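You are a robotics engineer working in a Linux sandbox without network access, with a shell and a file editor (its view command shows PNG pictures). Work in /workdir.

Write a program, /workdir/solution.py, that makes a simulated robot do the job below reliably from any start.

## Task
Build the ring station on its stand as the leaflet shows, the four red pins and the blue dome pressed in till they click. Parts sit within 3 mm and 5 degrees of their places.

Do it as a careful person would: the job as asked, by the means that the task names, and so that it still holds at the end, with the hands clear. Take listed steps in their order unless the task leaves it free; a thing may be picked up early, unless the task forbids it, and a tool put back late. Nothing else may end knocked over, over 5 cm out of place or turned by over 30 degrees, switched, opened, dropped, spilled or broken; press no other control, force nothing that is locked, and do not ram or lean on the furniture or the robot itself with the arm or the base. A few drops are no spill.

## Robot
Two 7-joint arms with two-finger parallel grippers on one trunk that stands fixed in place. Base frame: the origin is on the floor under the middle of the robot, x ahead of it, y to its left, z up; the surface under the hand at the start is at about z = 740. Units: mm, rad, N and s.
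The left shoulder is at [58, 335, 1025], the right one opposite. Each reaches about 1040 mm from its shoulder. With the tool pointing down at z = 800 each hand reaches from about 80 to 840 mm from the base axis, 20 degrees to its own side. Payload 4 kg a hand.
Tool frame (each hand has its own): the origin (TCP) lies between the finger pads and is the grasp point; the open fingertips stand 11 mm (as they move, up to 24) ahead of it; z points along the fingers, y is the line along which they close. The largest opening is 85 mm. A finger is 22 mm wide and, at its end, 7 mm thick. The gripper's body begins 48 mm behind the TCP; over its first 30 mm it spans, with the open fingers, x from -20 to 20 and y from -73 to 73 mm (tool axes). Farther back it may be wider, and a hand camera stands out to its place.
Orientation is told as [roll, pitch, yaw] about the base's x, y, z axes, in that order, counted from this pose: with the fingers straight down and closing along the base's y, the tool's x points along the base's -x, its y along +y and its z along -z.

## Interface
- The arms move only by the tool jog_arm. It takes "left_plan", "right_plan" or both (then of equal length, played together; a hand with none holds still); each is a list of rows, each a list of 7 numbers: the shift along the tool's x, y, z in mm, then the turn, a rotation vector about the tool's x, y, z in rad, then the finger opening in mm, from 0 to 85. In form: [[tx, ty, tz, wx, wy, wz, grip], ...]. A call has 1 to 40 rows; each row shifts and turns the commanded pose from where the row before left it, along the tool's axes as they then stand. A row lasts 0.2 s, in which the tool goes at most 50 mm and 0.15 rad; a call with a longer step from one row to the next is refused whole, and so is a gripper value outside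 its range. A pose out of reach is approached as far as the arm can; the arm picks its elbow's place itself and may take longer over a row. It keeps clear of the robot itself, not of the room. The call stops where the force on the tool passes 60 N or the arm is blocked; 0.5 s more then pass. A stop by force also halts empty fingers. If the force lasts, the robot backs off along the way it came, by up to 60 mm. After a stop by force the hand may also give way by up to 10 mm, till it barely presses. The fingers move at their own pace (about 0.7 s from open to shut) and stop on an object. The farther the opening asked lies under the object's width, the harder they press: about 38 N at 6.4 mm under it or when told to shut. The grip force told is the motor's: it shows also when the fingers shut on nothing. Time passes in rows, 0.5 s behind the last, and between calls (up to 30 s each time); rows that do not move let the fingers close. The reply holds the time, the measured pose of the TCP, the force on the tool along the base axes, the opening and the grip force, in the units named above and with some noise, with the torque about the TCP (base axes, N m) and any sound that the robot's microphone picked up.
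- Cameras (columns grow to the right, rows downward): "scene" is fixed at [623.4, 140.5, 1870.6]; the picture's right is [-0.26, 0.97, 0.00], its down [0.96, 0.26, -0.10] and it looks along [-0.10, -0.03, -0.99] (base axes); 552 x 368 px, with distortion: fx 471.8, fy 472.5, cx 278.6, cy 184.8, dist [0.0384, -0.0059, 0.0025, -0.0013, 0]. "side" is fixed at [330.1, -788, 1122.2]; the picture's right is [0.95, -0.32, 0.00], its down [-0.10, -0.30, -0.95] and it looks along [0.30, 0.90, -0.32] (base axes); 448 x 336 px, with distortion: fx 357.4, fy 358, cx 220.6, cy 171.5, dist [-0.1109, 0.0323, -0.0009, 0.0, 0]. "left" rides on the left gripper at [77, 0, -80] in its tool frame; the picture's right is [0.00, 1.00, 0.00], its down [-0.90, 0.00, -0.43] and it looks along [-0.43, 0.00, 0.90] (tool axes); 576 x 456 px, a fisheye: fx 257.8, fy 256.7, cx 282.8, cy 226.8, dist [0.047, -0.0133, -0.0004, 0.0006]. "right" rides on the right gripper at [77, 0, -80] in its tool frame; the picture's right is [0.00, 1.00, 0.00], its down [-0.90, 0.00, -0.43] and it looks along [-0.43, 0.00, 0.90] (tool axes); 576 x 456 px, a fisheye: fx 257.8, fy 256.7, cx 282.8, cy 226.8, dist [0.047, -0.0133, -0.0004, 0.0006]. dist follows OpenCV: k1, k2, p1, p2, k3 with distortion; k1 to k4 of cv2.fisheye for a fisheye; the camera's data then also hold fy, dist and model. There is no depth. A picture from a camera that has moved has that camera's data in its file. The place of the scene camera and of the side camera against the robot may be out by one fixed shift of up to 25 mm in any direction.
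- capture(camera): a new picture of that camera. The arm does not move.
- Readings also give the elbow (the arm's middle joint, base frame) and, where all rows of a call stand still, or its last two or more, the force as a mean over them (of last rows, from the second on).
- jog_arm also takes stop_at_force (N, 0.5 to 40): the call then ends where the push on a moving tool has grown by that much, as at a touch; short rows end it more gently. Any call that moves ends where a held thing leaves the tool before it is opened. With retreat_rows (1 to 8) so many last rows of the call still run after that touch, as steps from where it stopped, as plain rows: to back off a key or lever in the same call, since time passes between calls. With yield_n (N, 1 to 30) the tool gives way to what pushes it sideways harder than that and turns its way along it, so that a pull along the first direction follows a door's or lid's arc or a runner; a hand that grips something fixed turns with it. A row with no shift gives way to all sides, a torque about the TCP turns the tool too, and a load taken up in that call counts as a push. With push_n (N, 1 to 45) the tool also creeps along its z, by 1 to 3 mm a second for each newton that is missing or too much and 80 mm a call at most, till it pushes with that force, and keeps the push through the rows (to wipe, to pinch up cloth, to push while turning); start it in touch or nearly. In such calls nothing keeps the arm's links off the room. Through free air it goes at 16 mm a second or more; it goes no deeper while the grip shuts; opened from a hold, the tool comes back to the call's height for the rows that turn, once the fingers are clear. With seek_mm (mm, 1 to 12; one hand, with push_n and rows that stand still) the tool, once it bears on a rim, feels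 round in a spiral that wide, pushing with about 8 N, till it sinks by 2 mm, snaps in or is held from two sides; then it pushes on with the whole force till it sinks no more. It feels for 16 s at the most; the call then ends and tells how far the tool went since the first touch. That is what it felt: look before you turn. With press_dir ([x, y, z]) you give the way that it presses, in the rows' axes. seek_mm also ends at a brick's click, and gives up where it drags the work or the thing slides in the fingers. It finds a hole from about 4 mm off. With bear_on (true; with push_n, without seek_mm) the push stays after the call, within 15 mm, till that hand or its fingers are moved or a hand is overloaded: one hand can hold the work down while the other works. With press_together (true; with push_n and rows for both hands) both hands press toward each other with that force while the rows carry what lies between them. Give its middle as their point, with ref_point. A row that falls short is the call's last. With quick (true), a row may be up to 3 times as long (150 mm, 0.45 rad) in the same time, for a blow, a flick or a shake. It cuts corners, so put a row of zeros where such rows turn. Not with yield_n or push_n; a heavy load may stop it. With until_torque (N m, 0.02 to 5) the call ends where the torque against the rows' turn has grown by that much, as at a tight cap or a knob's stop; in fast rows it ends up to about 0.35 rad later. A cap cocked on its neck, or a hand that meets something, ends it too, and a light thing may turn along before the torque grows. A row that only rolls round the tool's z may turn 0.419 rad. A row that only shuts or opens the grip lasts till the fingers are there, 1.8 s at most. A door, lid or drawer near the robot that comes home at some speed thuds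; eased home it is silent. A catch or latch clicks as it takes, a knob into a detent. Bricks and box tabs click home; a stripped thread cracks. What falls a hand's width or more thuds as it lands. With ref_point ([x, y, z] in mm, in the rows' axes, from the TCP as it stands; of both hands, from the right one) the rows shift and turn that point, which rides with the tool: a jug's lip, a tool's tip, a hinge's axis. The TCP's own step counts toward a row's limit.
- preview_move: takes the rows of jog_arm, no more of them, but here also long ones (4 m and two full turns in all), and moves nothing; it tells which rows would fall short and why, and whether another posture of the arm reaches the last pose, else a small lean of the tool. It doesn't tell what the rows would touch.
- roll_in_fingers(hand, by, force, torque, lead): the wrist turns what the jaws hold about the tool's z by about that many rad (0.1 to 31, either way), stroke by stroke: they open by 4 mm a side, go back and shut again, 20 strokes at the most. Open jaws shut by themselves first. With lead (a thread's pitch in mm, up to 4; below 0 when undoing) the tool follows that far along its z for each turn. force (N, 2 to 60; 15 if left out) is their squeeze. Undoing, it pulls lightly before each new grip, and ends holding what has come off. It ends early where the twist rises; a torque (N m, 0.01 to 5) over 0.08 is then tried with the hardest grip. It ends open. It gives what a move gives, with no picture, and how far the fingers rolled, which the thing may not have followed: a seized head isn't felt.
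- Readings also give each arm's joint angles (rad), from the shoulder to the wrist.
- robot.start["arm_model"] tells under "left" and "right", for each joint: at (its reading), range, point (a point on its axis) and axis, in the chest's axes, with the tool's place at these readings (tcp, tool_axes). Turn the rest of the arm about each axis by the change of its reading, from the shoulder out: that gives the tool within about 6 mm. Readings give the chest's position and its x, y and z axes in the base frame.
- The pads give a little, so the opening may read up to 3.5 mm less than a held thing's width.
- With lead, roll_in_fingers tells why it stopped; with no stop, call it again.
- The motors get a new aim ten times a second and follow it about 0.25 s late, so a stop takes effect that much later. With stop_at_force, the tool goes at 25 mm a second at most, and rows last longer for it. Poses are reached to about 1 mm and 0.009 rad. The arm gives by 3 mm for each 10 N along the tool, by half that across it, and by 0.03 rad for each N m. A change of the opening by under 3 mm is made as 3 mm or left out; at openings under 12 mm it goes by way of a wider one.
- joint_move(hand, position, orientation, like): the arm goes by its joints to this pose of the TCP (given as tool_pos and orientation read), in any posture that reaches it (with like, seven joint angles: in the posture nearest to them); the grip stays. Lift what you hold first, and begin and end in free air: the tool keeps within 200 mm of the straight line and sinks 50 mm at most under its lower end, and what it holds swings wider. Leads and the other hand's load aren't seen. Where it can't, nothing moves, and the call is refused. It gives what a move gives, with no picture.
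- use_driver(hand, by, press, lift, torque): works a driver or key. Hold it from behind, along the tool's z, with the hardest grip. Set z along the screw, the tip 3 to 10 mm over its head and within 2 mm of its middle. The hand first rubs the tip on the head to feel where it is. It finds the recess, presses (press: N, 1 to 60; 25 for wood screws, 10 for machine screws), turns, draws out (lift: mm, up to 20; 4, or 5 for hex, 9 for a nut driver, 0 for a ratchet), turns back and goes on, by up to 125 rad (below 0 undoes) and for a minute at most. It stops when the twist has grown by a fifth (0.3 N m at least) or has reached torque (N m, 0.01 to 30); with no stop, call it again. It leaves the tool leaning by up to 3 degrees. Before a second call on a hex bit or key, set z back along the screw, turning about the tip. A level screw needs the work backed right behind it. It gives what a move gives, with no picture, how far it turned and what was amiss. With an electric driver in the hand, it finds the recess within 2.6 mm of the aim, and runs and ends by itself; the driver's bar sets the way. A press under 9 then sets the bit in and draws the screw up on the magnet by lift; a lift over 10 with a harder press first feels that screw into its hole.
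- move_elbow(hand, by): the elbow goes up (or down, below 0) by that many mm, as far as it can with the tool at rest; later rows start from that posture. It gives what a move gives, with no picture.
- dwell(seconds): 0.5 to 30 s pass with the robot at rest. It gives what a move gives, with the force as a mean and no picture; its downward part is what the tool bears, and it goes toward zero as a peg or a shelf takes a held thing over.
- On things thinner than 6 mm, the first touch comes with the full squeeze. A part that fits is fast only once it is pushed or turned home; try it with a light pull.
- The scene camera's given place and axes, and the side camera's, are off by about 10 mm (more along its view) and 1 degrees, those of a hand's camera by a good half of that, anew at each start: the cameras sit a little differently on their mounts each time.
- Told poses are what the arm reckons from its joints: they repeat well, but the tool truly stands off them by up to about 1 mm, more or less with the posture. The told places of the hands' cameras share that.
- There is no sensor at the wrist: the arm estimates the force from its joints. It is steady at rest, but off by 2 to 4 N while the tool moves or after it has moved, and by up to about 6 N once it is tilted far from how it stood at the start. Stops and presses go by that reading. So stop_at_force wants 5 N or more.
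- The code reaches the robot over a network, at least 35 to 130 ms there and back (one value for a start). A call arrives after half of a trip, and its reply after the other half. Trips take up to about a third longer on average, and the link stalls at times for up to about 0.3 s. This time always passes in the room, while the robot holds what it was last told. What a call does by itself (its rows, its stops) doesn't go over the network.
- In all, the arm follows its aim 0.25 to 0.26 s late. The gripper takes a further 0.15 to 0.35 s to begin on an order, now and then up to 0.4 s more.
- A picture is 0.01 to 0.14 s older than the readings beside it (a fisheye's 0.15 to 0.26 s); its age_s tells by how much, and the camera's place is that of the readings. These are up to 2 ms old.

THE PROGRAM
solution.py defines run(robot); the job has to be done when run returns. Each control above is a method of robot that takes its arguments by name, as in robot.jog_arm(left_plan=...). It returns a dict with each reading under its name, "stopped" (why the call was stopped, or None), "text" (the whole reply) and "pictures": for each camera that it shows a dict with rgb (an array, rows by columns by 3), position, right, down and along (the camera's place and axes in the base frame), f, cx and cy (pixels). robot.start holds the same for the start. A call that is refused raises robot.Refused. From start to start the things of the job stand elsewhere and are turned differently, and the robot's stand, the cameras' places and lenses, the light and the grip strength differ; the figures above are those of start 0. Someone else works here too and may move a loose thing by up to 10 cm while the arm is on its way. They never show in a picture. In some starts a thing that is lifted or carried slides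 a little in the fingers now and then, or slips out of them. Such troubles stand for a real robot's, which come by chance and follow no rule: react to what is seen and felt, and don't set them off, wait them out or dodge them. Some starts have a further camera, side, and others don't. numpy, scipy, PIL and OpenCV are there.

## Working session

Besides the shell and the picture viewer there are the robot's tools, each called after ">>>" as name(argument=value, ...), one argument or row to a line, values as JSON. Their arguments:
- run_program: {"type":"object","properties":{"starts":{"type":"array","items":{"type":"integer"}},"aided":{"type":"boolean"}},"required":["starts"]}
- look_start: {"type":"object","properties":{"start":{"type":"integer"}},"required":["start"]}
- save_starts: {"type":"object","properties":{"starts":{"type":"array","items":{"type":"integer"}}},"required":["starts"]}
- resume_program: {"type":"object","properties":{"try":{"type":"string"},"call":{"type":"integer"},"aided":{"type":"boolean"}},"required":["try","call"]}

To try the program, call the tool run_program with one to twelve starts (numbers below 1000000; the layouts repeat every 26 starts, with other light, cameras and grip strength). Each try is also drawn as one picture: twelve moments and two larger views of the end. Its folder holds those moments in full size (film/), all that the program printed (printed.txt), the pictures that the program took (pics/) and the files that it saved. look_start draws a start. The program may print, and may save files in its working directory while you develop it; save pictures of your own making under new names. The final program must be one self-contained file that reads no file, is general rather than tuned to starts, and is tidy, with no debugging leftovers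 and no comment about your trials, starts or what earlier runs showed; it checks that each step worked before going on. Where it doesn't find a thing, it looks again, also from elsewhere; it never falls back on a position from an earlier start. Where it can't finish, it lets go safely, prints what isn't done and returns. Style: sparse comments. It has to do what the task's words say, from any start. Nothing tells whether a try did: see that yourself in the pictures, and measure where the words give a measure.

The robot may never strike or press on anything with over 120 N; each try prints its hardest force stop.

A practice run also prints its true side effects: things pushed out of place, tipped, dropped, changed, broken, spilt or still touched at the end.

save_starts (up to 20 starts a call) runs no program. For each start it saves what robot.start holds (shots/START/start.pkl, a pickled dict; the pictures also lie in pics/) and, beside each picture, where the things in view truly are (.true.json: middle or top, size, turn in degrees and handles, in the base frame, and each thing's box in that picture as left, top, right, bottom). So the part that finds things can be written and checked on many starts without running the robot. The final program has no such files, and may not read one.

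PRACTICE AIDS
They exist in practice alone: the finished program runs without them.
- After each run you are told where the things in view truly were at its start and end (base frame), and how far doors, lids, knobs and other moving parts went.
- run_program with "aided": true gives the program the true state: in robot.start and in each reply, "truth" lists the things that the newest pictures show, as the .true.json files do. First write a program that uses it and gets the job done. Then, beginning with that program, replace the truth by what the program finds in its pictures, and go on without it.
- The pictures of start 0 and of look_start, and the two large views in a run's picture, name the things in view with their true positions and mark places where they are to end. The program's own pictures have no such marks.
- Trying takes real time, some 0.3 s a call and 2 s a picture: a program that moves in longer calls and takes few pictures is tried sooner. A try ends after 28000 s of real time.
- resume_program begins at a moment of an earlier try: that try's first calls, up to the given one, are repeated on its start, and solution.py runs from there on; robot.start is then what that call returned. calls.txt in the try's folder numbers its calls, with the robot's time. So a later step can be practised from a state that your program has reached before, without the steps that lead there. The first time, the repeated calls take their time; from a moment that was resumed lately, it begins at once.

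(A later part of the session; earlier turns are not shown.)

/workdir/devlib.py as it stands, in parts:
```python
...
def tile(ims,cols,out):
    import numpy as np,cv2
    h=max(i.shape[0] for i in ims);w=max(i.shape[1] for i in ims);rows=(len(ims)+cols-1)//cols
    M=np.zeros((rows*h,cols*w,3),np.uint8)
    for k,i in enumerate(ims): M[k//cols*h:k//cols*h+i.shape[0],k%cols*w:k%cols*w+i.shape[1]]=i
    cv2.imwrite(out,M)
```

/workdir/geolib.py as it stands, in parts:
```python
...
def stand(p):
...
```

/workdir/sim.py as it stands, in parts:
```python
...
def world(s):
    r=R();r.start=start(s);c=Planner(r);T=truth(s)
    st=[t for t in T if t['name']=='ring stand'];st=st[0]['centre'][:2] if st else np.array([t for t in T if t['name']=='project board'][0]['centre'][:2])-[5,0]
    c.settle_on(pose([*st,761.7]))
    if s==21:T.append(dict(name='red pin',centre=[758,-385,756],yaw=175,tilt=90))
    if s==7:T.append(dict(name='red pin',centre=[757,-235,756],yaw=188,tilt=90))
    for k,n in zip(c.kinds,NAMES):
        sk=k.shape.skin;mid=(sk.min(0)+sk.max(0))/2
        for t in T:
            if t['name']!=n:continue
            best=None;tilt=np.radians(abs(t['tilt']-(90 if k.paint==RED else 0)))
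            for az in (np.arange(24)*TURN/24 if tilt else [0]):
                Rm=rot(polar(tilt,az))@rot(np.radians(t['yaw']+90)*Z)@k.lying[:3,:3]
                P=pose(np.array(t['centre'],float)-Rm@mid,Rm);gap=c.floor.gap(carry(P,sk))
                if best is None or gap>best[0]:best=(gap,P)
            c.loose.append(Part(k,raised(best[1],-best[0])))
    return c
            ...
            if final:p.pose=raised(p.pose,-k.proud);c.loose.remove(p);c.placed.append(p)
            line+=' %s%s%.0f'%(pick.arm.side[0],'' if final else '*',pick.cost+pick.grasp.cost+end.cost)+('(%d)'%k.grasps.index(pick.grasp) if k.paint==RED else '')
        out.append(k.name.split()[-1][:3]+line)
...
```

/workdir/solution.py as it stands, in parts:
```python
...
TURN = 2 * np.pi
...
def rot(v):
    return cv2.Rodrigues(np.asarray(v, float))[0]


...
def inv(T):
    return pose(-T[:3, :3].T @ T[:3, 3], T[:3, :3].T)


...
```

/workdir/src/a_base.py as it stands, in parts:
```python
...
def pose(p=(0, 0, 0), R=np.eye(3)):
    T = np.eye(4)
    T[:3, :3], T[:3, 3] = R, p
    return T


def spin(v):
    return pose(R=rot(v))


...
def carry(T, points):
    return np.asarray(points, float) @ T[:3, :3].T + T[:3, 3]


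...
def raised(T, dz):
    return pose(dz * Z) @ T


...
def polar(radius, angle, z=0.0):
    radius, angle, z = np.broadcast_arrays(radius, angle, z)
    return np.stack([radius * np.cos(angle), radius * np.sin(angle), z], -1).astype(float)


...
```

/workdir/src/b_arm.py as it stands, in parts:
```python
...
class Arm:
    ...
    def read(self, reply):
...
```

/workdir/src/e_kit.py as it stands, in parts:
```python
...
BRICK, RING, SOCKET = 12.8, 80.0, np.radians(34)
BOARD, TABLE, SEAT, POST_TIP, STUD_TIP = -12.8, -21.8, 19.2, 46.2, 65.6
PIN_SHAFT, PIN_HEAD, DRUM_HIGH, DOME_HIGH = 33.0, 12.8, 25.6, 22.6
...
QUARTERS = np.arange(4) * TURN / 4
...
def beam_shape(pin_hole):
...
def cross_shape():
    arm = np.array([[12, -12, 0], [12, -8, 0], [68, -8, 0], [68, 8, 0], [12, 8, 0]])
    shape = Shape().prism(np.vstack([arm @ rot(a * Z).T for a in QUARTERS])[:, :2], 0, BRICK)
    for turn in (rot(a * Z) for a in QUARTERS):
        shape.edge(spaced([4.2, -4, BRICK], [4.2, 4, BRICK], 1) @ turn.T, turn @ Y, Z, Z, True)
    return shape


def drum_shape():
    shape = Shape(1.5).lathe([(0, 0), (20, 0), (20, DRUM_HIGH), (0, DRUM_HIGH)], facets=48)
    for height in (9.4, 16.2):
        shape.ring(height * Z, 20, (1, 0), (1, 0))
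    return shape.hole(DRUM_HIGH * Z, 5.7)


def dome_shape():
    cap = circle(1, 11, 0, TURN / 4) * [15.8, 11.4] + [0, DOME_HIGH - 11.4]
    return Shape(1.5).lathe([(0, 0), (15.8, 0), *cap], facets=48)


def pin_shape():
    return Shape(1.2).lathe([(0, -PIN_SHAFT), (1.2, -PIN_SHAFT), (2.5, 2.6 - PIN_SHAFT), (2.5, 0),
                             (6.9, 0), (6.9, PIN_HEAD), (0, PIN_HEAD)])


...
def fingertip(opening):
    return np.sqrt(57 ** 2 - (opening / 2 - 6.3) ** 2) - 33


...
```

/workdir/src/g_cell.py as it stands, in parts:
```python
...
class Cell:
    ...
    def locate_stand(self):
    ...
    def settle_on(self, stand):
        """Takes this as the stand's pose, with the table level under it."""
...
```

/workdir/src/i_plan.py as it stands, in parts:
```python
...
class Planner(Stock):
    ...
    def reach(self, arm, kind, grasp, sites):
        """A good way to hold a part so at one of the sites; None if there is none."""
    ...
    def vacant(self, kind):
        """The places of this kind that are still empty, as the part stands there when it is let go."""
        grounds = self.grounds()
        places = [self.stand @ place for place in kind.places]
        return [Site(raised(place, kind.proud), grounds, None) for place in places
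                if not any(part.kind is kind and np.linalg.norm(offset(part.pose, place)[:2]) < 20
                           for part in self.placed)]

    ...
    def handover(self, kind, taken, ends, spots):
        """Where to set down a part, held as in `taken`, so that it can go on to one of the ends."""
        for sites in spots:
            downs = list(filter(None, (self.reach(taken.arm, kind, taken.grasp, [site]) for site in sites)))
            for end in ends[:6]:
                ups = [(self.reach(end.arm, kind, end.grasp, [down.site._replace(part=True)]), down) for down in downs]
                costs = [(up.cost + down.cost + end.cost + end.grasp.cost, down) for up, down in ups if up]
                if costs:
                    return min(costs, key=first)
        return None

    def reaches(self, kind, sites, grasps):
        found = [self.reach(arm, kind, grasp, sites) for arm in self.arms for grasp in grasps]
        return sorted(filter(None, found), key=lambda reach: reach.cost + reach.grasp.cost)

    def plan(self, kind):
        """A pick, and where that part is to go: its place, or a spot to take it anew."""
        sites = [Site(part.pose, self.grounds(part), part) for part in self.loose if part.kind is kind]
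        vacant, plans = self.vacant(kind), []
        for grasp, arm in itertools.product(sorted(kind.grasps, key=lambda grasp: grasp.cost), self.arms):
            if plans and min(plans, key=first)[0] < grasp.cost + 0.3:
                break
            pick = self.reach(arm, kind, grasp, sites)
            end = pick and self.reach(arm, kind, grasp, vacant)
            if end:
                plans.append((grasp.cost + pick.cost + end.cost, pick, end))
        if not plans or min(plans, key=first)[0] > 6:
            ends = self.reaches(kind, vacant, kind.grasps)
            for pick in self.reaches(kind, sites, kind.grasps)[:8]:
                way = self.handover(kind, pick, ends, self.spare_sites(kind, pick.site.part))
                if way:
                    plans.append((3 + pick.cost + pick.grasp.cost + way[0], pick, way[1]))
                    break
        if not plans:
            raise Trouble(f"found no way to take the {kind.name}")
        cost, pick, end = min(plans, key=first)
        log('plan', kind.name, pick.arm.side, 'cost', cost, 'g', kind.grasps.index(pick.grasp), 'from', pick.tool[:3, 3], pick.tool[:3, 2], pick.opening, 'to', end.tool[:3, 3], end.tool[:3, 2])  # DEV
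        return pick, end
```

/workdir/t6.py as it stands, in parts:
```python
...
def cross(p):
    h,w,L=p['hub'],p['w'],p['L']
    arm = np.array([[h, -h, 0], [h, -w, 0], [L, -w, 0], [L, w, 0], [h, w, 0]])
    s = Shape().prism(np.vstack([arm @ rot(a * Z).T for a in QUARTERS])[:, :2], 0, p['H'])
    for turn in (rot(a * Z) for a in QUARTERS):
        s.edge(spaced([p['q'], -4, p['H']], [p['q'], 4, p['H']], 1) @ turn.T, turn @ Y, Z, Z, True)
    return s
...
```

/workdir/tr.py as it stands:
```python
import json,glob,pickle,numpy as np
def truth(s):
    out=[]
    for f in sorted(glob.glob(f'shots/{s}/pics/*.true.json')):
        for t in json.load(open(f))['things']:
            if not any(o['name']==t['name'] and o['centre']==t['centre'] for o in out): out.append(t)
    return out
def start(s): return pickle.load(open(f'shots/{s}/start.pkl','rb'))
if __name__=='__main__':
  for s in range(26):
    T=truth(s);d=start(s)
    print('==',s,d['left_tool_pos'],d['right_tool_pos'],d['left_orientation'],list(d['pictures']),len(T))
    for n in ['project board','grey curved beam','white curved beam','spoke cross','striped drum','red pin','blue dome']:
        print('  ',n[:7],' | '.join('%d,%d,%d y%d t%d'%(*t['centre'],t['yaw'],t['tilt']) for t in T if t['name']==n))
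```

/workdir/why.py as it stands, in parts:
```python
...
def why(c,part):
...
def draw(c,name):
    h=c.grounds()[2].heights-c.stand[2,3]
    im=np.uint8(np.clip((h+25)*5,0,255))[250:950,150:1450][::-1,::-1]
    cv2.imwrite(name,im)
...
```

```bash
cd /workdir && python - <<'EOF'
from tr import *
import cv2
for s in (10,14,17,20): print(s,sorted(set(t['name'] for t in truth(s))))
ims=[cv2.imread(f'shots/{s}/pics/000_{c}.png') for s in (10,14,17,20) for c in ('scene','left','right')]
from devlib import tile
tile([cv2.resize(i,None,fx=.7,fy=.7) for i in ims],3,'v/a.png')
EOF
python why.py 0 707,-332 | tail -24; python why.py 5 874,-269
```

```text
10 ['blue dome', 'grey curved beam', 'red pin', 'spoke cross', 'striped drum', 'white curved beam']
14 ['blue dome', 'grey curved beam', 'red pin', 'spoke cross', 'striped drum', 'white curved beam']
17 ['blue dome', 'grey curved beam', 'red pin', 'spoke cross', 'striped drum', 'white curved beam']
20 ['blue dome', 'grey curved beam', 'pins drawer', 'red pin', 'spoke cross', 'striped drum', 'white curved beam']
   lift 8.4 roll 0.00 slack -122 posture False [-0.67 -0.21 -0.71] False
   lift 4.5 roll -0.26 slack 277 posture True [ 0.62  0.38 -0.69] False
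   lift 20.0 roll 0.00 slack 334 posture True [ 0.78  0.24 -0.58] False
   lift 878.3 roll 0.26 slack -152 posture False [-0.73 -0.38 -0.56] False
   lift 826.1 roll -0.26 slack -152 posture False [-0.73 -0.38 -0.56] False
   lift 5.0 roll -0.26 slack 307 posture True [ 0.73  0.38 -0.56] False
   lift 5.4 roll 0.50 slack 14 posture True [-0.15  0.48 -0.87] False
   lift 5.4 roll -0.50 slack 14 posture True [-0.15  0.48 -0.87] False
   lift 14.3 roll 0.00 slack 61 posture False [-0. -0. -1.] False
   lift 14.3 roll 0.00 slack 61 posture True [-0. -0. -1.] False
   lift 11.3 roll -0.00 slack 100 posture True [ 0.08 -0.25 -0.97] False
   lift 11.3 roll 0.00 slack 100 posture True [ 0.08 -0.25 -0.97] False
   lift 8.6 roll 0.00 slack 102 posture True [ 0.09 -0.28 -0.96] False
   lift 9.0 roll 0.00 slack 77 posture True [-0.01  0.04 -1.  ] False
   lift 9.0 roll -0.00 slack 78 posture True [-0.01  0.04 -1.  ] False
   lift 8.6 roll 0.00 slack 101 posture True [ 0.09 -0.28 -0.96] False
   lift 9.0 roll -0.00 slack 98 posture True [ 0.07 -0.23 -0.97] False
   lift 6.6 roll 0.00 slack -13 posture False [-0.2   0.66 -0.72] False
   lift 6.6 roll -0.00 slack -13 posture False [-0.2   0.66 -0.72] False
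   lift 8.3 roll 0.00 slack 97 posture True [ 0.07 -0.23 -0.97] False
   lift 11.1 roll -0.00 slack 99 posture True [ 0.08 -0.25 -0.97] False
   lift 10.4 roll 0.00 slack 108 posture True [ 0.15 -0.48 -0.87] False
   lift 8.3 roll -0.00 slack -15 posture False [-0.21  0.68 -0.71] False
   lift 8.3 roll 0.00 slack -16 posture False [-0.21  0.68 -0.71] False
[673.    0.  761.7]
part [ 874.26 -269.14  746.97] axis [-0.36 -0.93  0.  ]
   lift 0.0 roll 0.00 slack -82 posture False [ 0. -0. -1.] False
   lift 5.2 roll 0.26 slack -5 posture False [ 0.24 -0.09 -0.97] False
   lift 0.0 roll 0.00 slack -41 posture False [ 0.12  0.32 -0.94] False
   lift 51.7 roll 0.50 slack -4 posture False [ 0.32 -0.49 -0.81] False
   lift 7.0 roll -0.50 slack -4 posture False [ 0.32 -0.49 -0.81] False
   lift 0.0 roll 0.00 slack -41 posture False [ 0.12  0.32 -0.94] False
   lift 0.0 roll 0.00 slack -22 posture False [ 0.2   0.53 -0.83] False
   lift 100.3 roll 0.50 slack -64 posture False [ 0.18 -0.68 -0.71] False
   lift 37.8 roll -0.50 slack -65 posture False [ 0.18 -0.68 -0.71] False
   lift 0.0 roll 0.00 slack -21 posture False [ 0.2   0.53 -0.83] False
   lift 7.0 roll 0.26 slack -76 posture False [ 0.08  0.72 -0.69] False
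   lift 131.7 roll 0.50 slack -110 posture False [ 0.08 -0.78 -0.62] False
   lift 65.5 roll -0.50 slack -111 posture False [ 0.08 -0.78 -0.62] False
   lift 0.0 roll 0.00 slack -14 posture False [ 0.25  0.66 -0.71] False
   lift 29.0 roll 0.00 slack -13 posture False [ 0.29  0.76 -0.58] False
   lift 170.2 roll 0.26 slack -187 posture False [-0.15 -0.81 -0.56] False
   lift 119.9 roll -0.26 slack -187 posture False [-0.15 -0.81 -0.56] False
   lift 3.6 roll -0.26 slack -64 posture False [ 0.15  0.81 -0.56] False
   lift 2.7 roll -0.26 slack -16 posture False [ 0.24 -0.09 -0.97] False
   lift 5.2 roll 0.50 slack 54 posture True [ 0.47 -0.18 -0.87] False
   lift 13.2 roll -0.26 slack -23 posture False [ 0.24 -0.09 -0.97] False
   lift 15.6 roll 0.50 slack 45 posture True [ 0.47 -0.18 -0.87] False
   lift 39.0 roll -0.00 slack 109 posture True [ 0.66 -0.25 -0.71] False
   lift 39.0 roll 0.00 slack 109 posture True [ 0.66 -0.25 -0.71] False
   lift 35.9 roll -0.00 slack 115 posture True [ 0.68 -0.26 -0.68] False
   lift 34.4 roll 0.00 slack 141 posture True [ 0.79 -0.3  -0.53] False
   lift 36.6 roll -0.00 slack 106 posture True [ 0.63 -0.24 -0.73] False
   lift 35.9 roll 0.00 slack 115 posture True [ 0.68 -0.26 -0.68] False
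   lift 36.0 roll -0.00 slack 104 posture True [ 0.64 -0.25 -0.72] False
   lift 32.4 roll 0.00 slack 118 posture True [ 0.68 -0.26 -0.69] False
   lift 32.4 roll -0.00 slack 118 posture True [ 0.68 -0.26 -0.69] False
   lift 32.4 roll 0.00 slack 140 posture True [ 0.8  -0.31 -0.52] False
   lift 40.6 roll -0.00 slack 106 posture True [ 0.66 -0.25 -0.71] False
   lift 40.6 roll 0.00 slack 106 posture True [ 0.66 -0.25 -0.71] False
   lift 36.8 roll -0.00 slack 113 posture True [ 0.66 -0.25 -0.71] False
   lift 36.8 roll 0.00 slack 113 posture True [ 0.66 -0.25 -0.71] False
```

View /workdir/v/a.png

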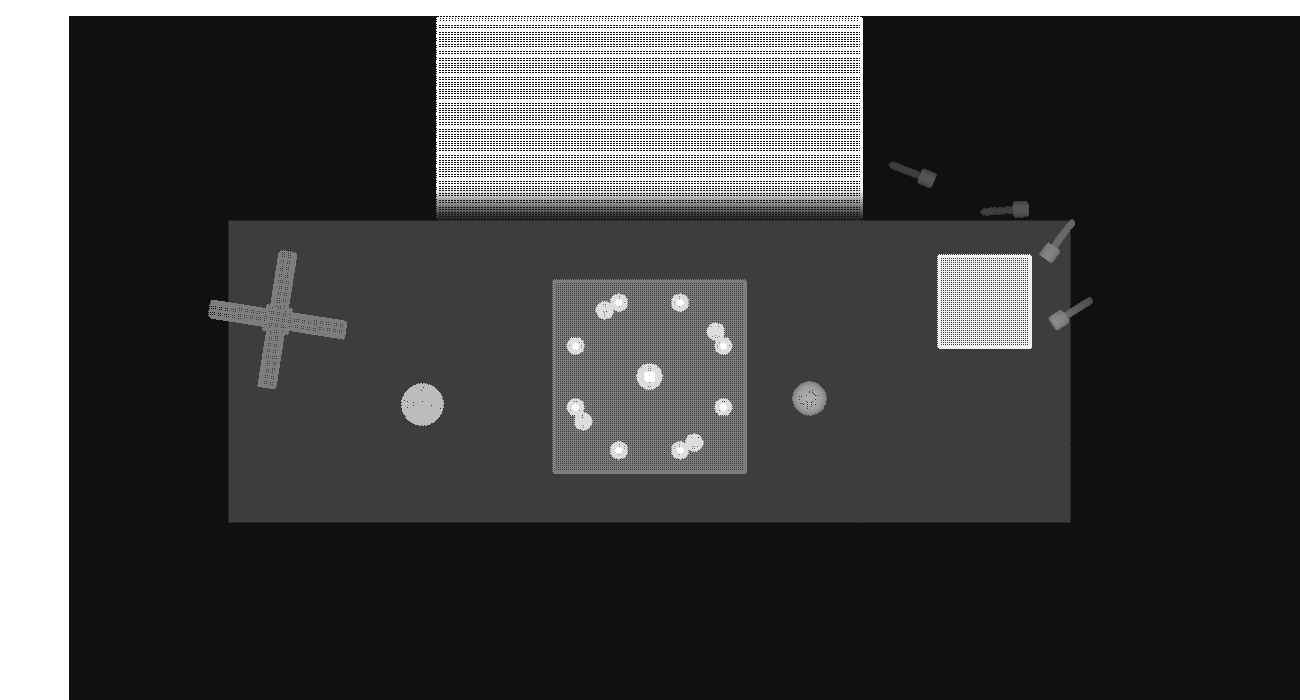

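```bash
cd /workdir && cat > src/f_kind.py <<'EOF'
# ---------------------------------------------------------------- kinds of parts

PLAIN, RED, BLUE = range(3)
FLAT, TIPPED = (4, 4, 0.8, 0.015, 0.015, 0.15), (4, 4, 3, 0.1, 0.1, 0.15)


class Grasp:
    """The hand's pose on a lying part: closing along `across`, leaning by `pitch`, its lowest corner by `point`.

    A makeshift grasp only serves to move the part to a better spot."""

    def __init__(self, shape, point, across, pitch, cost, bias=10, lying=np.eye(4), makeshift=False):
        axes = rot(pitch * across) @ np.column_stack([np.cross(Z, across), across, -Z])
        tip = pose(point + 11 * abs(np.sin(pitch)) * Z - bias * pitch * np.cos(pitch) * np.cross(across, Z), axes)
        x, y, z = carry(inv(tip) @ lying, shape.skin).T
        pinched = y[(abs(x) < 12) & (z < 1)]
        self.width, self.cost, self.makeshift = np.ptp(pinched), cost, makeshift
        self.pose = inv(lying) @ tip @ pose([0, pinched.min() + self.width / 2, -fingertip(min(self.width, 85))])


class Kind:
    """A sort of part: its looks, how it may be taken and where it goes."""

    def __init__(self, name, shape, paint, order, places, entry, grasps, lying=np.eye(4), proud=0.0, clicks=False):
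        self.name, self.shape, self.paint, self.places = name, shape, paint, places
        self.grasps = sorted((grasp for grasp in grasps if grasp.width < 60), key=lambda grasp: grasp.cost)
        self.turns = [spin(TURN * i / order * Z) for i in range(order)]
        self.entry, self.proud, self.clicks = entry, proud, clicks
        self.count, self.leeway = len(places), 2.5 if lying[2, 2] < 0.5 else 4.5
        self.lying = raised(lying, -carry(lying, shape.skin)[:, 2].min())
        self.reach = np.linalg.norm(shape.skin, axis=1).max()
        upright = self.lying[2, 2] > 0.9
        self.yaws = [0.0] if upright and order > 4 else np.arange(0, TURN / (order if upright else 1), TURN / 48)


def leanings(*pitches):
    """Each pitch to both sides, with the camera on either side."""
    return list(itertools.product(sorted({*pitches, *(-pitch for pitch in pitches)}), (1, -1)))


def beam_kind(name, pin_hole, first, height):
    shape = beam_shape(pin_hole)
    grasps = [Grasp(shape, polar(RING, angle, 2) - RING * X, flip * polar(1, angle), pitch,
                    3 * abs(angle) + 4 * pitch ** 2)
              for angle in (0, -0.14, 0.14, -0.6, 0.6) for pitch, flip in leanings(0, 0.3, 0.55, 0.75)]
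    places = [pose(polar(RING, angle, height), rot(angle * Z)) for angle in QUARTERS + first]
    kind = Kind(name, shape, PLAIN, 1, places, POST_TIP - height, grasps)
    kind.pin_hole = pin_hole
    return kind


def pin_kind():
    shape, lying = pin_shape(), spin(-TURN / 4 * Y)
    head = np.array([-PIN_HEAD / 2, 0, -5.2])
    grasps = [Grasp(shape, head, flip * Y, pitch, pitch ** 2, 14, lying)
              for pitch, flip in leanings(0, 0.35, 0.6, 0.78, 0.95)]
    holds = [(0, head + along * X, 1.5, (0,)) for along in (21, 36)]
    for skew, cost in ((0, 1.5), (0.25, 2), (-0.25, 2), (0.7, 3), (-0.7, 3), (1.1, 2), (-1.1, 2)):
        holds += [(TURN / 4 + skew, head + polar(aside, skew + TURN / 4) + 12 * X * (abs(skew) < 0.5),
                   cost + abs(aside) / 7, pitches) for aside, pitches in ((0, (0, 0.3, 0.55)), (-6, (0,)), (6, (0,)))]
    grasps += [Grasp(shape, point, flip * polar(1, TURN / 4 + skew), pitch, cost + pitch ** 2, 14, lying, True)
               for skew, point, cost, pitches in holds for pitch, flip in leanings(*pitches)]
    sockets = [pose(at) for at in polar(RING, QUARTERS + SOCKET, SEAT + 2 * BRICK)]
    return Kind("red pin", shape, RED, 24, sockets, PIN_SHAFT, grasps, lying, 14, True)


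def cross_kind():
    shape = cross_shape()
    grasps = [Grasp(shape, np.array([along, 0, 2]), flip * Y, pitch, 4 * pitch ** 2 + along / 30 + (flip < 0))
              for along in (30, 50) for pitch, flip in leanings(0, 0.3, 0.5)]
    return Kind("spoke cross", shape, PLAIN, 4, [pose(SEAT * Z)], STUD_TIP - SEAT, grasps)


def round_kind(name, shape, paint, height, entry, held_at, clicks):
    grasps = [Grasp(shape, held_at * Z, Y, pitch, 4 * pitch ** 2) for pitch in (0, -0.25, 0.25, -0.45, 0.45)]
    return Kind(name, shape, paint, 16, [pose(height * Z)], entry, grasps, clicks=clicks)


def make_kinds():
    """In the order of the leaflet's steps."""
    return [beam_kind("grey beam", SOCKET - TURN / 8, TURN / 8, SEAT),
            beam_kind("white beam", SOCKET, 0, SEAT + BRICK),
            pin_kind(),
            cross_kind(),
            round_kind("drum", drum_shape(), PLAIN, SEAT + BRICK, STUD_TIP - SEAT - BRICK, 5, False),
            round_kind("blue dome", dome_shape(), BLUE, SEAT + BRICK + DRUM_HIGH, 8, 2, True)]


class Part:
    def __init__(self, kind, T, spread=TIPPED):
        self.kind, self.pose, self.spread = kind, T, spread

    @property
    def middle(self):
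        return carry(self.pose, self.kind.shape.skin.mean(0))

    @property
    def skin(self):
        return carry(self.pose, self.kind.shape.skin)


EOF
python - <<'EOF'
def sub(f,a,b):
    s=open(f).read();assert s.count(a)==1,(f,a,s.count(a));open(f,'w').write(s.replace(a,b))
sub('src/i_plan.py','''        vacant, plans = self.vacant(kind), []
        for grasp, arm in itertools.product(sorted(kind.grasps, key=lambda grasp: grasp.cost), self.arms):''','''        vacant, plans = self.vacant(kind), []
        exact = [grasp for grasp in kind.grasps if not grasp.makeshift]
        for grasp, arm in itertools.product(exact, self.arms):''')
sub('src/i_plan.py','ends = self.reaches(kind, vacant, kind.grasps)','ends = self.reaches(kind, vacant, exact)')
sub('src/i_plan.py','''        found = [self.reach(arm, kind, grasp, sites) for arm in self.arms for grasp in grasps]
        return sorted(filter(None, found), key=lambda reach: reach.cost + reach.grasp.cost)
''','''        """The best few ways to hold a part at one of the sites."""
        found = []
        for grasp, arm in itertools.product(grasps, self.arms):
            if len(found) < 6 or grasp.cost < found[-1].cost + found[-1].grasp.cost:
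                found += filter(None, [self.reach(arm, kind, grasp, sites)])
                found = sorted(found, key=lambda reach: reach.cost + reach.grasp.cost)[:6]
        return found
''')
sub('src/i_plan.py','for end in ends[:6]:','for end in ends:')
sub('src/i_plan.py','kind.grasps)[:8]:','kind.grasps):')
sub('sim.py',"st=[t for t in T if t['name']=='ring stand'];st=st[0]['centre'][:2] if st else np.array([t for t in T if t['name']=='project board'][0]['centre'][:2])-[5,0]\n    c.settle_on(pose([*st,761.7]))",
"""b=[t for t in T if t['name']=='project board']
    if b:st=np.array(b[0]['centre'][:2])-[5,0]
    else:c.locate_stand();st=np.round((c.stand[:2,3]-[23,0])/50)*50+[23,0]
    c.settle_on(pose([*st,761.7]))""")
sub('sim.py',"'(%d)'%k.grasps.index(pick.grasp) if k.paint==RED else ''","'(%d w%.0f)'%(k.grasps.index(pick.grasp),pick.grasp.width) if pick.grasp.makeshift else ''")
EOF
export OMP_NUM_THREADS=1 OPENBLAS_NUM_THREADS=1
python - <<'EOF'
from sim import *
for k in make_kinds(): print(k.name,len(k.grasps),[(i,round(x.width,1)) for i,x in enumerate(k.grasps)][::1 if k.paint==RED else 3])
EOF
(python sim.py 0 1 2 3 4 5 6 7 8 9 10 11 12 > v/s1.txt 2>&1 &  python sim.py 13 14 15 16 17 18 19 20 21 22 23 24 25 > v/s2.txt 2>&1; wait); cat v/s1.txt v/s2.txt
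```

```text
grey beam 70 [(0, np.float64(16.9)), (3, np.float64(17.3)), (6, np.float64(17.0)), (9, np.float64(17.0)), (12, np.float64(17.2)), (15, np.float64(17.3)), (18, np.float64(17.3)), (21, np.float64(17.3)), (24, np.float64(17.2)), (27, np.float64(17.3)), (30, np.float64(17.0)), (33, np.float64(17.0)), (36, np.float64(17.2)), (39, np.float64(17.0)), (42, np.float64(17.3)), (45, np.float64(17.3)), (48, np.float64(17.3)), (51, np.float64(17.2)), (54, np.float64(17.0)), (57, np.float64(17.0)), (60, np.float64(17.0)), (63, np.float64(17.0)), (66, np.float64(17.0)), (69, np.float64(17.0))]
white beam 70 [(0, np.float64(16.9)), (3, np.float64(17.3)), (6, np.float64(17.0)), (9, np.float64(17.0)), (12, np.float64(17.2)), (15, np.float64(17.3)), (18, np.float64(17.3)), (21, np.float64(17.3)), (24, np.float64(17.2)), (27, np.float64(17.3)), (30, np.float64(17.0)), (33, np.float64(17.0)), (36, np.float64(17.2)), (39, np.float64(17.0)), (42, np.float64(17.3)), (45, np.float64(17.3)), (48, np.float64(17.3)), (51, np.float64(17.2)), (54, np.float64(17.0)), (57, np.float64(17.0)), (60, np.float64(17.0)), (63, np.float64(17.0)), (66, np.float64(17.0)), (69, np.float64(17.0))]
red pin 120 [(0, np.float64(13.8)), (1, np.float64(13.8)), (2, np.float64(13.8)), (3, np.float64(13.8)), (4, np.float64(13.8)), (5, np.float64(13.8)), (6, np.float64(13.8)), (7, np.float64(13.8)), (8, np.float64(13.8)), (9, np.float64(13.8)), (10, np.float64(13.8)), (11, np.float64(13.8)), (12, np.float64(13.8)), (13, np.float64(13.8)), (14, np.float64(13.8)), (15, np.float64(13.8)), (16, np.float64(13.8)), (17, np.float64(13.8)), (18, np.float64(5.0)), (19, np.float64(5.0)), (20, np.float64(5.0)), (21, np.float64(5.0)), (22, np.float64(45.8)), (23, np.float64(45.8)), (24, np.float64(45.8)), (25, np.float64(45.8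)), (26, np.float64(45.8)), (27, np.float64(45.8)), (28, np.float64(45.8)), (29, np.float64(45.8)), (30, np.float64(45.8)), (31, np.float64(45.8)), (32, np.float64(46.1)), (33, np.float64(46.1)), (34, np.float64(46.1)), (35, np.float64(46.1)), (36, np.float64(17.5)), (37, np.float64(17.5)), (38, np.float64(17.5)), (39, np.float64(17.5)), (40, np.float64(46.1)), (41, np.float64(46.1)), (42, np.float64(46.1)), (43, np.float64(46.1)), (44, np.float64(46.1)), (45, np.float64(46.1)), (46, np.float64(46.1)), (47, np.float64(46.1)), (48, np.float64(17.5)), (49, np.float64(19.0)), (50, np.float64(19.0)), (51, np.float64(17.5)), (52, np.float64(19.0)), (53, np.float64(17.5)), (54, np.float64(17.5)), (55, np.float64(19.0)), (56, np.float64(46.1)), (57, np.float64(46.1)), (58, np.float64(46.1)), (59, np.float64(46.1)), (60, np.float64(46.1)), (61, np.float64(46.1)), (62, np.float64(46.1)), (63, np.float64(46.1)), (64, np.float64(17.5)), (65, np.float64(17.5)), (66, np.float64(17.5)), (67, np.float64(17.5)), (68, np.float64(17.5)), (69, np.float64(17.5)), (70, np.float64(17.5)), (71, np.float64(17.5)), (72, np.float64(45.8)), (73, np.float64(45.8)), (74, np.float64(45.8)), (75, np.float64(45.8)), (76, np.float64(46.1)), (77, np.float64(46.1)), (78, np.float64(45.7)), (79, np.float64(45.7)), (80, np.float64(45.7)), (81, np.float64(45.7)), (82, np.float64(46.1)), (83, np.float64(46.1)), (84, np.float64(20.2)), (85, np.float64(20.2)), (86, np.float64(17.5)), (87, np.float64(17.5)), (88, np.float64(17.5)), (89, np.float64(17.5)), (90, np.float64(20.2)), (91, np.float64(20.2)), (92, np.float64(26.2)), (93, np.float64(26.2)), (94, np.float64(26.2)), (95, np.float64(26.2)), (96, np.float64(23.4)), (97, np.float64(30.7)), (98, np.float64(30.7)), (99, np.float64(23.4)), (100, np.float64(30.7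)), (101, np.float64(23.4)), (102, np.float64(23.4)), (103, np.float64(30.7)), (104, np.float64(21.4)), (105, np.float64(23.9)), (106, np.float64(23.9)), (107, np.float64(21.4)), (108, np.float64(23.9)), (109, np.float64(21.4)), (110, np.float64(21.4)), (111, np.float64(23.9)), (112, np.float64(33.6)), (113, np.float64(33.6)), (114, np.float64(19.6)), (115, np.float64(19.6)), (116, np.float64(19.6)), (117, np.float64(19.6)), (118, np.float64(33.6)), (119, np.float64(33.6))]
spoke cross 20 [(0, np.float64(16.0)), (3, np.float64(16.0)), (6, np.float64(16.0)), (9, np.float64(16.0)), (12, np.float64(16.0)), (15, np.float64(16.0)), (18, np.float64(16.0))]
drum 5 [(0, np.float64(40.0)), (3, np.float64(40.0))]
blue dome 5 [(0, np.float64(31.6)), (3, np.float64(31.6))]
0 9s bea l0 l0 l0 l3 | bea r0 l1 r1 r*3 l0 | pin r1 r*0 l1 r*3(42 w46) r1 r*3(60 w46) r1 | cro l1 | dru l0 | dom r0
1 5s bea l0 r0 l1 r3 | bea l0 r0 r1 r5 | pin r1 r1 r1 r1 | cro l1 | dru l0 | dom r0
2 7s bea l0 l0 l0 l1 | bea l0 r0 r1 r*3 l1 | pin r1 r1 r*2 r1 r*2(20 w5) r1 | cro l1 | dru r0 | dom r0
3 8s bea l0 l0 l1 r1 | bea r0 r0 r0 r1 | pin r2 r*0 r1 r*2 l1 r*2(30 w46) l1 | cro l2 | dru r0 | dom r0
4 8s bea l0 l0 l3 l4 | bea l0 r0 r1 r3 | pin r1 l2 r*0 l1 r*0 l1 | cro l1 | dru l1 | dom l1
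5 10s bea l0 l1 r2 l*1 l1 | bea r0 r0 r1 r*1 r2 | pin r2 r*3(66 w18) l1 r*3(50 w19) r1 r*3(30 w46) r1 | cro l1 | dru l0 | dom r0
6 5s bea l0 l0 l0 r1 | bea l0 r0 r1 r1 | pin r1 r1 r2 r2 | cro l1 | dru l0 | dom r0
7 7s bea l0 l0 l0 l1 | bea l0 l0 r0 l1 | pin r1 r4 r*0 l1 r*4(75 w46) l1 | cro l1 | dru l1 | dom l0
8 7s bea l0 l0 l1 l3 | bea r0 r1 l2 r*2 l0 | pin r1 r1 r*0 l1 r*5(30 w46) l1 | cro l1 | dru l0 | dom r0
9 8s bea r0 r0 l0 l1 | bea r0 l0 r0 r1 | pin r1 r*1 l1 r*1 l1 r*2(31 w46) l1 | cro l1 | dru l0 | dom r0
10 8s bea l0 l0 l0 l1 | bea r0 r0 r1 r2 | pin r1 l*2(21 w5) l1 r1 r*2 r1 | cro l1 | dru l0 | dom l0
11 7s bea l0 l0 l0 l1 | bea l0 r0 r1 r1 | pin l1 l1 r*2(18 w5) r1 r*2(43 w46) l1 | cro l1 | dru l0 | dom r0
12 7s bea l0 l0 l0 l1 | bea l0 r0 l1 r1 | pin l1 r1 r*0 l1 r*3(75 w46) l1 | cro l1 | dru l0 | dom r0
13 7s bea l0 r0 l1 l3 | bea r0 r0 r1 l4 | pin l1 l1 l3 r*1 r1 | cro l1 | dru l0 | dom r0
14 7s bea l0 l0 l1 l3 | bea l0 l0 r3 r3 | pin l1 r1 r*0 l1 r*0 l1 | cro l2 | dru l0 | dom r0
15 7s bea l0 l0 l0 r1 | bea r0 l0 r0 r1 | pin r1 r1 r*2(18 w5) r1 r*2(30 w46) r1 | cro l1 | dru l0 | dom r0
16 7s bea l0 r0 l0 l1 | bea r0 r0 r0 r*2 r1 | pin r1 r1 r*2(18 w5) r1 r*2(26 w46) l1 | cro l1 | dru l0 | dom r0
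17 6s bea l0 l0 l0 l1 | bea r0 r1 l1 r1 | pin r1 r1 r1 r*2(26 w46) l1 | cro l1 | dru r0 | dom r0
18 8s bea l0 l0 l0 r4 | bea r0 r0 r1 r*3 l0 | pin r1 r*0 r1 r*2(23 w46) r1 l*7(51 w18) r1 | cro l1 | dru l0 | dom r0
19 8s bea r0 l0 l0 l1 | bea r0 r0 r0 r1 | pin r1 r*2 r1 r*2(26 w46) l1 r*2(30 w46) l1 | cro l1 | dru l0 | dom r0
20 9s bea l0 l0 l0 r1 | bea l0 r0 r1 r*1 l1 | pin l1 r*0 l1 r*2(18 w5) l1 r*6(66 w18) l1 | cro l1 | dru l0 | dom l0
21 9s bea l0 r0 l0 l1 | bea r0 r0 r0 r1 | pin l1 r*0 r1 r*2(25 w46) r1 r*3(75 w46) r1 | cro l1 | dru l0 | dom r0
22 9s bea l0 l0 l0 l0 | bea l0 l0 l0 r1 | pin l1 r*0 l1 r*2(21 w5) l1 r*5(29 w46) l1 | cro l1 | dru l0 | dom r0
23 6s bea l0 l0 l2 l3 | bea l0 r0 l2 l3 | pin l1 r4 r*6(58 w46) l1 FAIL[array([822.,  28., 756.])] | cro l1 | dru l0 | dom r1
24 9s bea l0 r0 l0 l1 | bea r0 r0 r2 l4 | pin r1 r*0 r1 r*1 l1 r*2(21 w5) l1 | cro l1 | dru l0 | dom r0
25 5s bea l0 l0 l0 l0 | bea l0 l0 l0 r0 | pin l1 l1 r1 r1 | cro l1 | dru l0 | dom FAIL[array([ 783., -224.,  755.])]
```

```bash
cd /workdir && python - <<'EOF'
from why import *
c=world(25);print([t for t in truth(25) if 'dome' in t['name']])
d=[p for p in c.loose if p.kind.paint==BLUE][0];c.loose=[d];why(c,d);draw(c,'v/b.png')
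c=world(23);p=min(c.loose,key=lambda p:np.linalg.norm(p.middle[:2]-[822,28]));c.loose=[q for q in c.loose if q is p or q.kind in c.kinds[3:]];print(c.stand[:3,3]);draw(c,'v/c.png')
import io,contextlib
f=io.StringIO()
with contextlib.redirect_stdout(f):why(c,p)
L=f.getvalue().splitlines();print(L[0]);print('\n'.join([l for l in L[1:] if float(l.split()[1])<8][:25]))
tile([cv2.imread('v/b.png')[100:550,600:1200],cv2.imread('v/c.png')[0:450,350:950]],2,'v/a.png')
EOF
```

```text
[{'name': 'blue dome', 'centre': [785.0, -224.0, 758.0], 'size': [32.0, 32.0, 23.0], 'yaw': -169.0, 'tilt': 31, 'foot_top_z': [739.0, 777.0], 'box': [30, 278, 44, 291]}]
part [ 783.41 -224.22  754.83] axis [ 0.52 -0.    0.86]
   lift 755.1 roll -0.51 slack -164 posture False [-0.52  0.   -0.86] False
   lift 0.0 roll -0.29 slack -111 posture False [-0.32 -0.14 -0.94] False
   lift 0.0 roll 0.10 slack -97 posture False [-0.29 -0.05 -0.96] False
   lift 0.0 roll -0.29 slack -66 posture False [-0.15 -0.24 -0.96] False
   lift 0.0 roll 0.29 slack -66 posture False [-0.15 -0.24 -0.96] False
[673.  100.  761.7]
part [822.45  27.72 755.97] axis [0.97 0.22 0.  ]
   lift 5.3 roll 0.26 slack 35 posture True [ 0.6  -0.08 -0.8 ] False
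   lift 5.4 roll 0.00 slack 100 posture False [ 0.69  0.16 -0.71] False
   lift 7.6 roll -0.26 slack 144 posture False [ 0.76  0.33 -0.56] False
   lift 0.0 roll 0.00 slack -100 posture False [-0. -0. -1.] False
   lift 0.0 roll -0.00 slack -86 posture False [-0. -0. -1.] False
   lift 0.0 roll 0.00 slack -86 posture False [-0. -0. -1.] False
   lift 4.5 roll 0.23 slack -100 posture False [-0.06  0.25 -0.97] False
```

View /workdir/v/a.png

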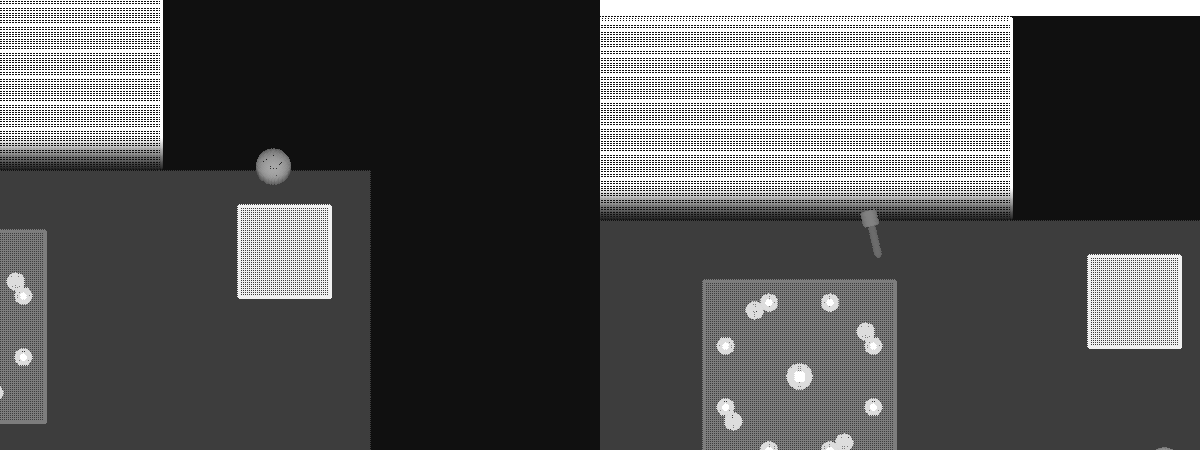

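```bash
cd /workdir && python - <<'EOF'
def sub(f,a,b):
    s=open(f).read();assert s.count(a)==1,(f,a,s.count(a));open(f,'w').write(s.replace(a,b))
sub('src/f_kind.py','holds = [(0, head + along * X, 1.5, (0,)) for along in (21, 36)]','holds = [(0, head + along * X, 1.5, (0, 0.35, 0.6)) for along in (21, 32)]')
sub('src/f_kind.py','for pitch in (0, -0.25, 0.25, -0.45, 0.45)]','\n              for pitch, flip in leanings(0, 0.25, 0.45, 0.65, 0.85) if flip > 0]')
sub('src/f_kind.py','4 * pitch ** 2) \n','4 * pitch ** 2)\n')
EOF
export OMP_NUM_THREADS=1 OPENBLAS_NUM_THREADS=1
python sim.py 23 25; cat runs/012_start2/calls.txt | head -20; grep -n -i -E "open|grip|click" runs/00[4-7]*/printed.txt | head -30
```

```text
23 6s bea l0 l0 l2 l3 | bea l0 r0 l2 l3 | pin l1 r4 r*3(34 w5) l1 r*6(74 w46) l1 | cro l1 | dru l0 | dom r1
25 5s bea l0 l0 l0 l0 | bea l0 l0 l0 r0 | pin l1 l1 r1 r1 | cro l1 | dru l0 | dom r2
1 4.0 s joint_move
2 7.1 s joint_move
3 8.2 s dwell
4 8.3 s capture
5 15.2 s joint_move
6 16.4 s dwell
7 16.5 s capture
8 17.6 s jog_arm
9 22.5 s joint_move
10 23.3 s jog_arm
11 24.4 s dwell
12 24.6 s capture
13 31.6 s joint_move
14 32.7 s dwell
15 32.8 s capture
16 39.2 s joint_move
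17 40.4 s dwell
18 40.5 s capture
19 43.0 s jog_arm
20 44.3 s dwell
runs/004_start0/printed.txt:13:    s.mp=np.array(r[k+'_tool_pos'],float);s.mR=ori(*r[k+'_orientation']);s.open=r[k+'_opening'];s.F=np.array(r[k+'_contact_force'])
runs/005_start0/printed.txt:39:left_opening: 85.3
runs/005_start0/printed.txt:40:left_gripper_force: 0.0
runs/005_start0/printed.txt:47:right_opening: 0.0
runs/005_start0/printed.txt:48:right_gripper_force: 30.7
runs/005_start0/printed.txt:61:left_opening: 85.3
runs/005_start0/printed.txt:62:left_gripper_force: 0.2
runs/005_start0/printed.txt:69:right_opening: 15.8
runs/005_start0/printed.txt:70:right_gripper_force: 0.2
runs/005_start0/printed.txt:83:left_opening: 85.3
runs/005_start0/printed.txt:84:left_gripper_force: 0.2
runs/005_start0/printed.txt:91:right_opening: 29.9
runs/005_start0/printed.txt:92:right_gripper_force: 0.1
runs/005_start0/printed.txt:105:left_opening: 85.3
runs/005_start0/printed.txt:106:left_gripper_force: 0.1
runs/005_start0/printed.txt:113:right_opening: 50.0
runs/005_start0/printed.txt:114:right_gripper_force: 0.1
runs/005_start0/printed.txt:127:left_opening: 85.3
runs/005_start0/printed.txt:128:left_gripper_force: 0.1
runs/005_start0/printed.txt:135:right_opening: 85.3
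runs/005_start0/printed.txt:136:right_gripper_force: 0.3
runs/006_start3/printed.txt:9:right_opening: 85.1
runs/006_start3/printed.txt:10:right_gripper_force: 0.1
runs/006_start3/printed.txt:23:right_opening: 85.1
runs/006_start3/printed.txt:24:right_gripper_force: 0.0
runs/006_start3/printed.txt:35:right_opening: 85.1
runs/006_start3/printed.txt:36:right_gripper_force: 0.2
runs/006_start3/printed.txt:47:right_opening: 85.1
runs/006_start3/printed.txt:48:right_gripper_force: 0.1
runs/006_start3/printed.txt:60:right_opening: 85.1
```

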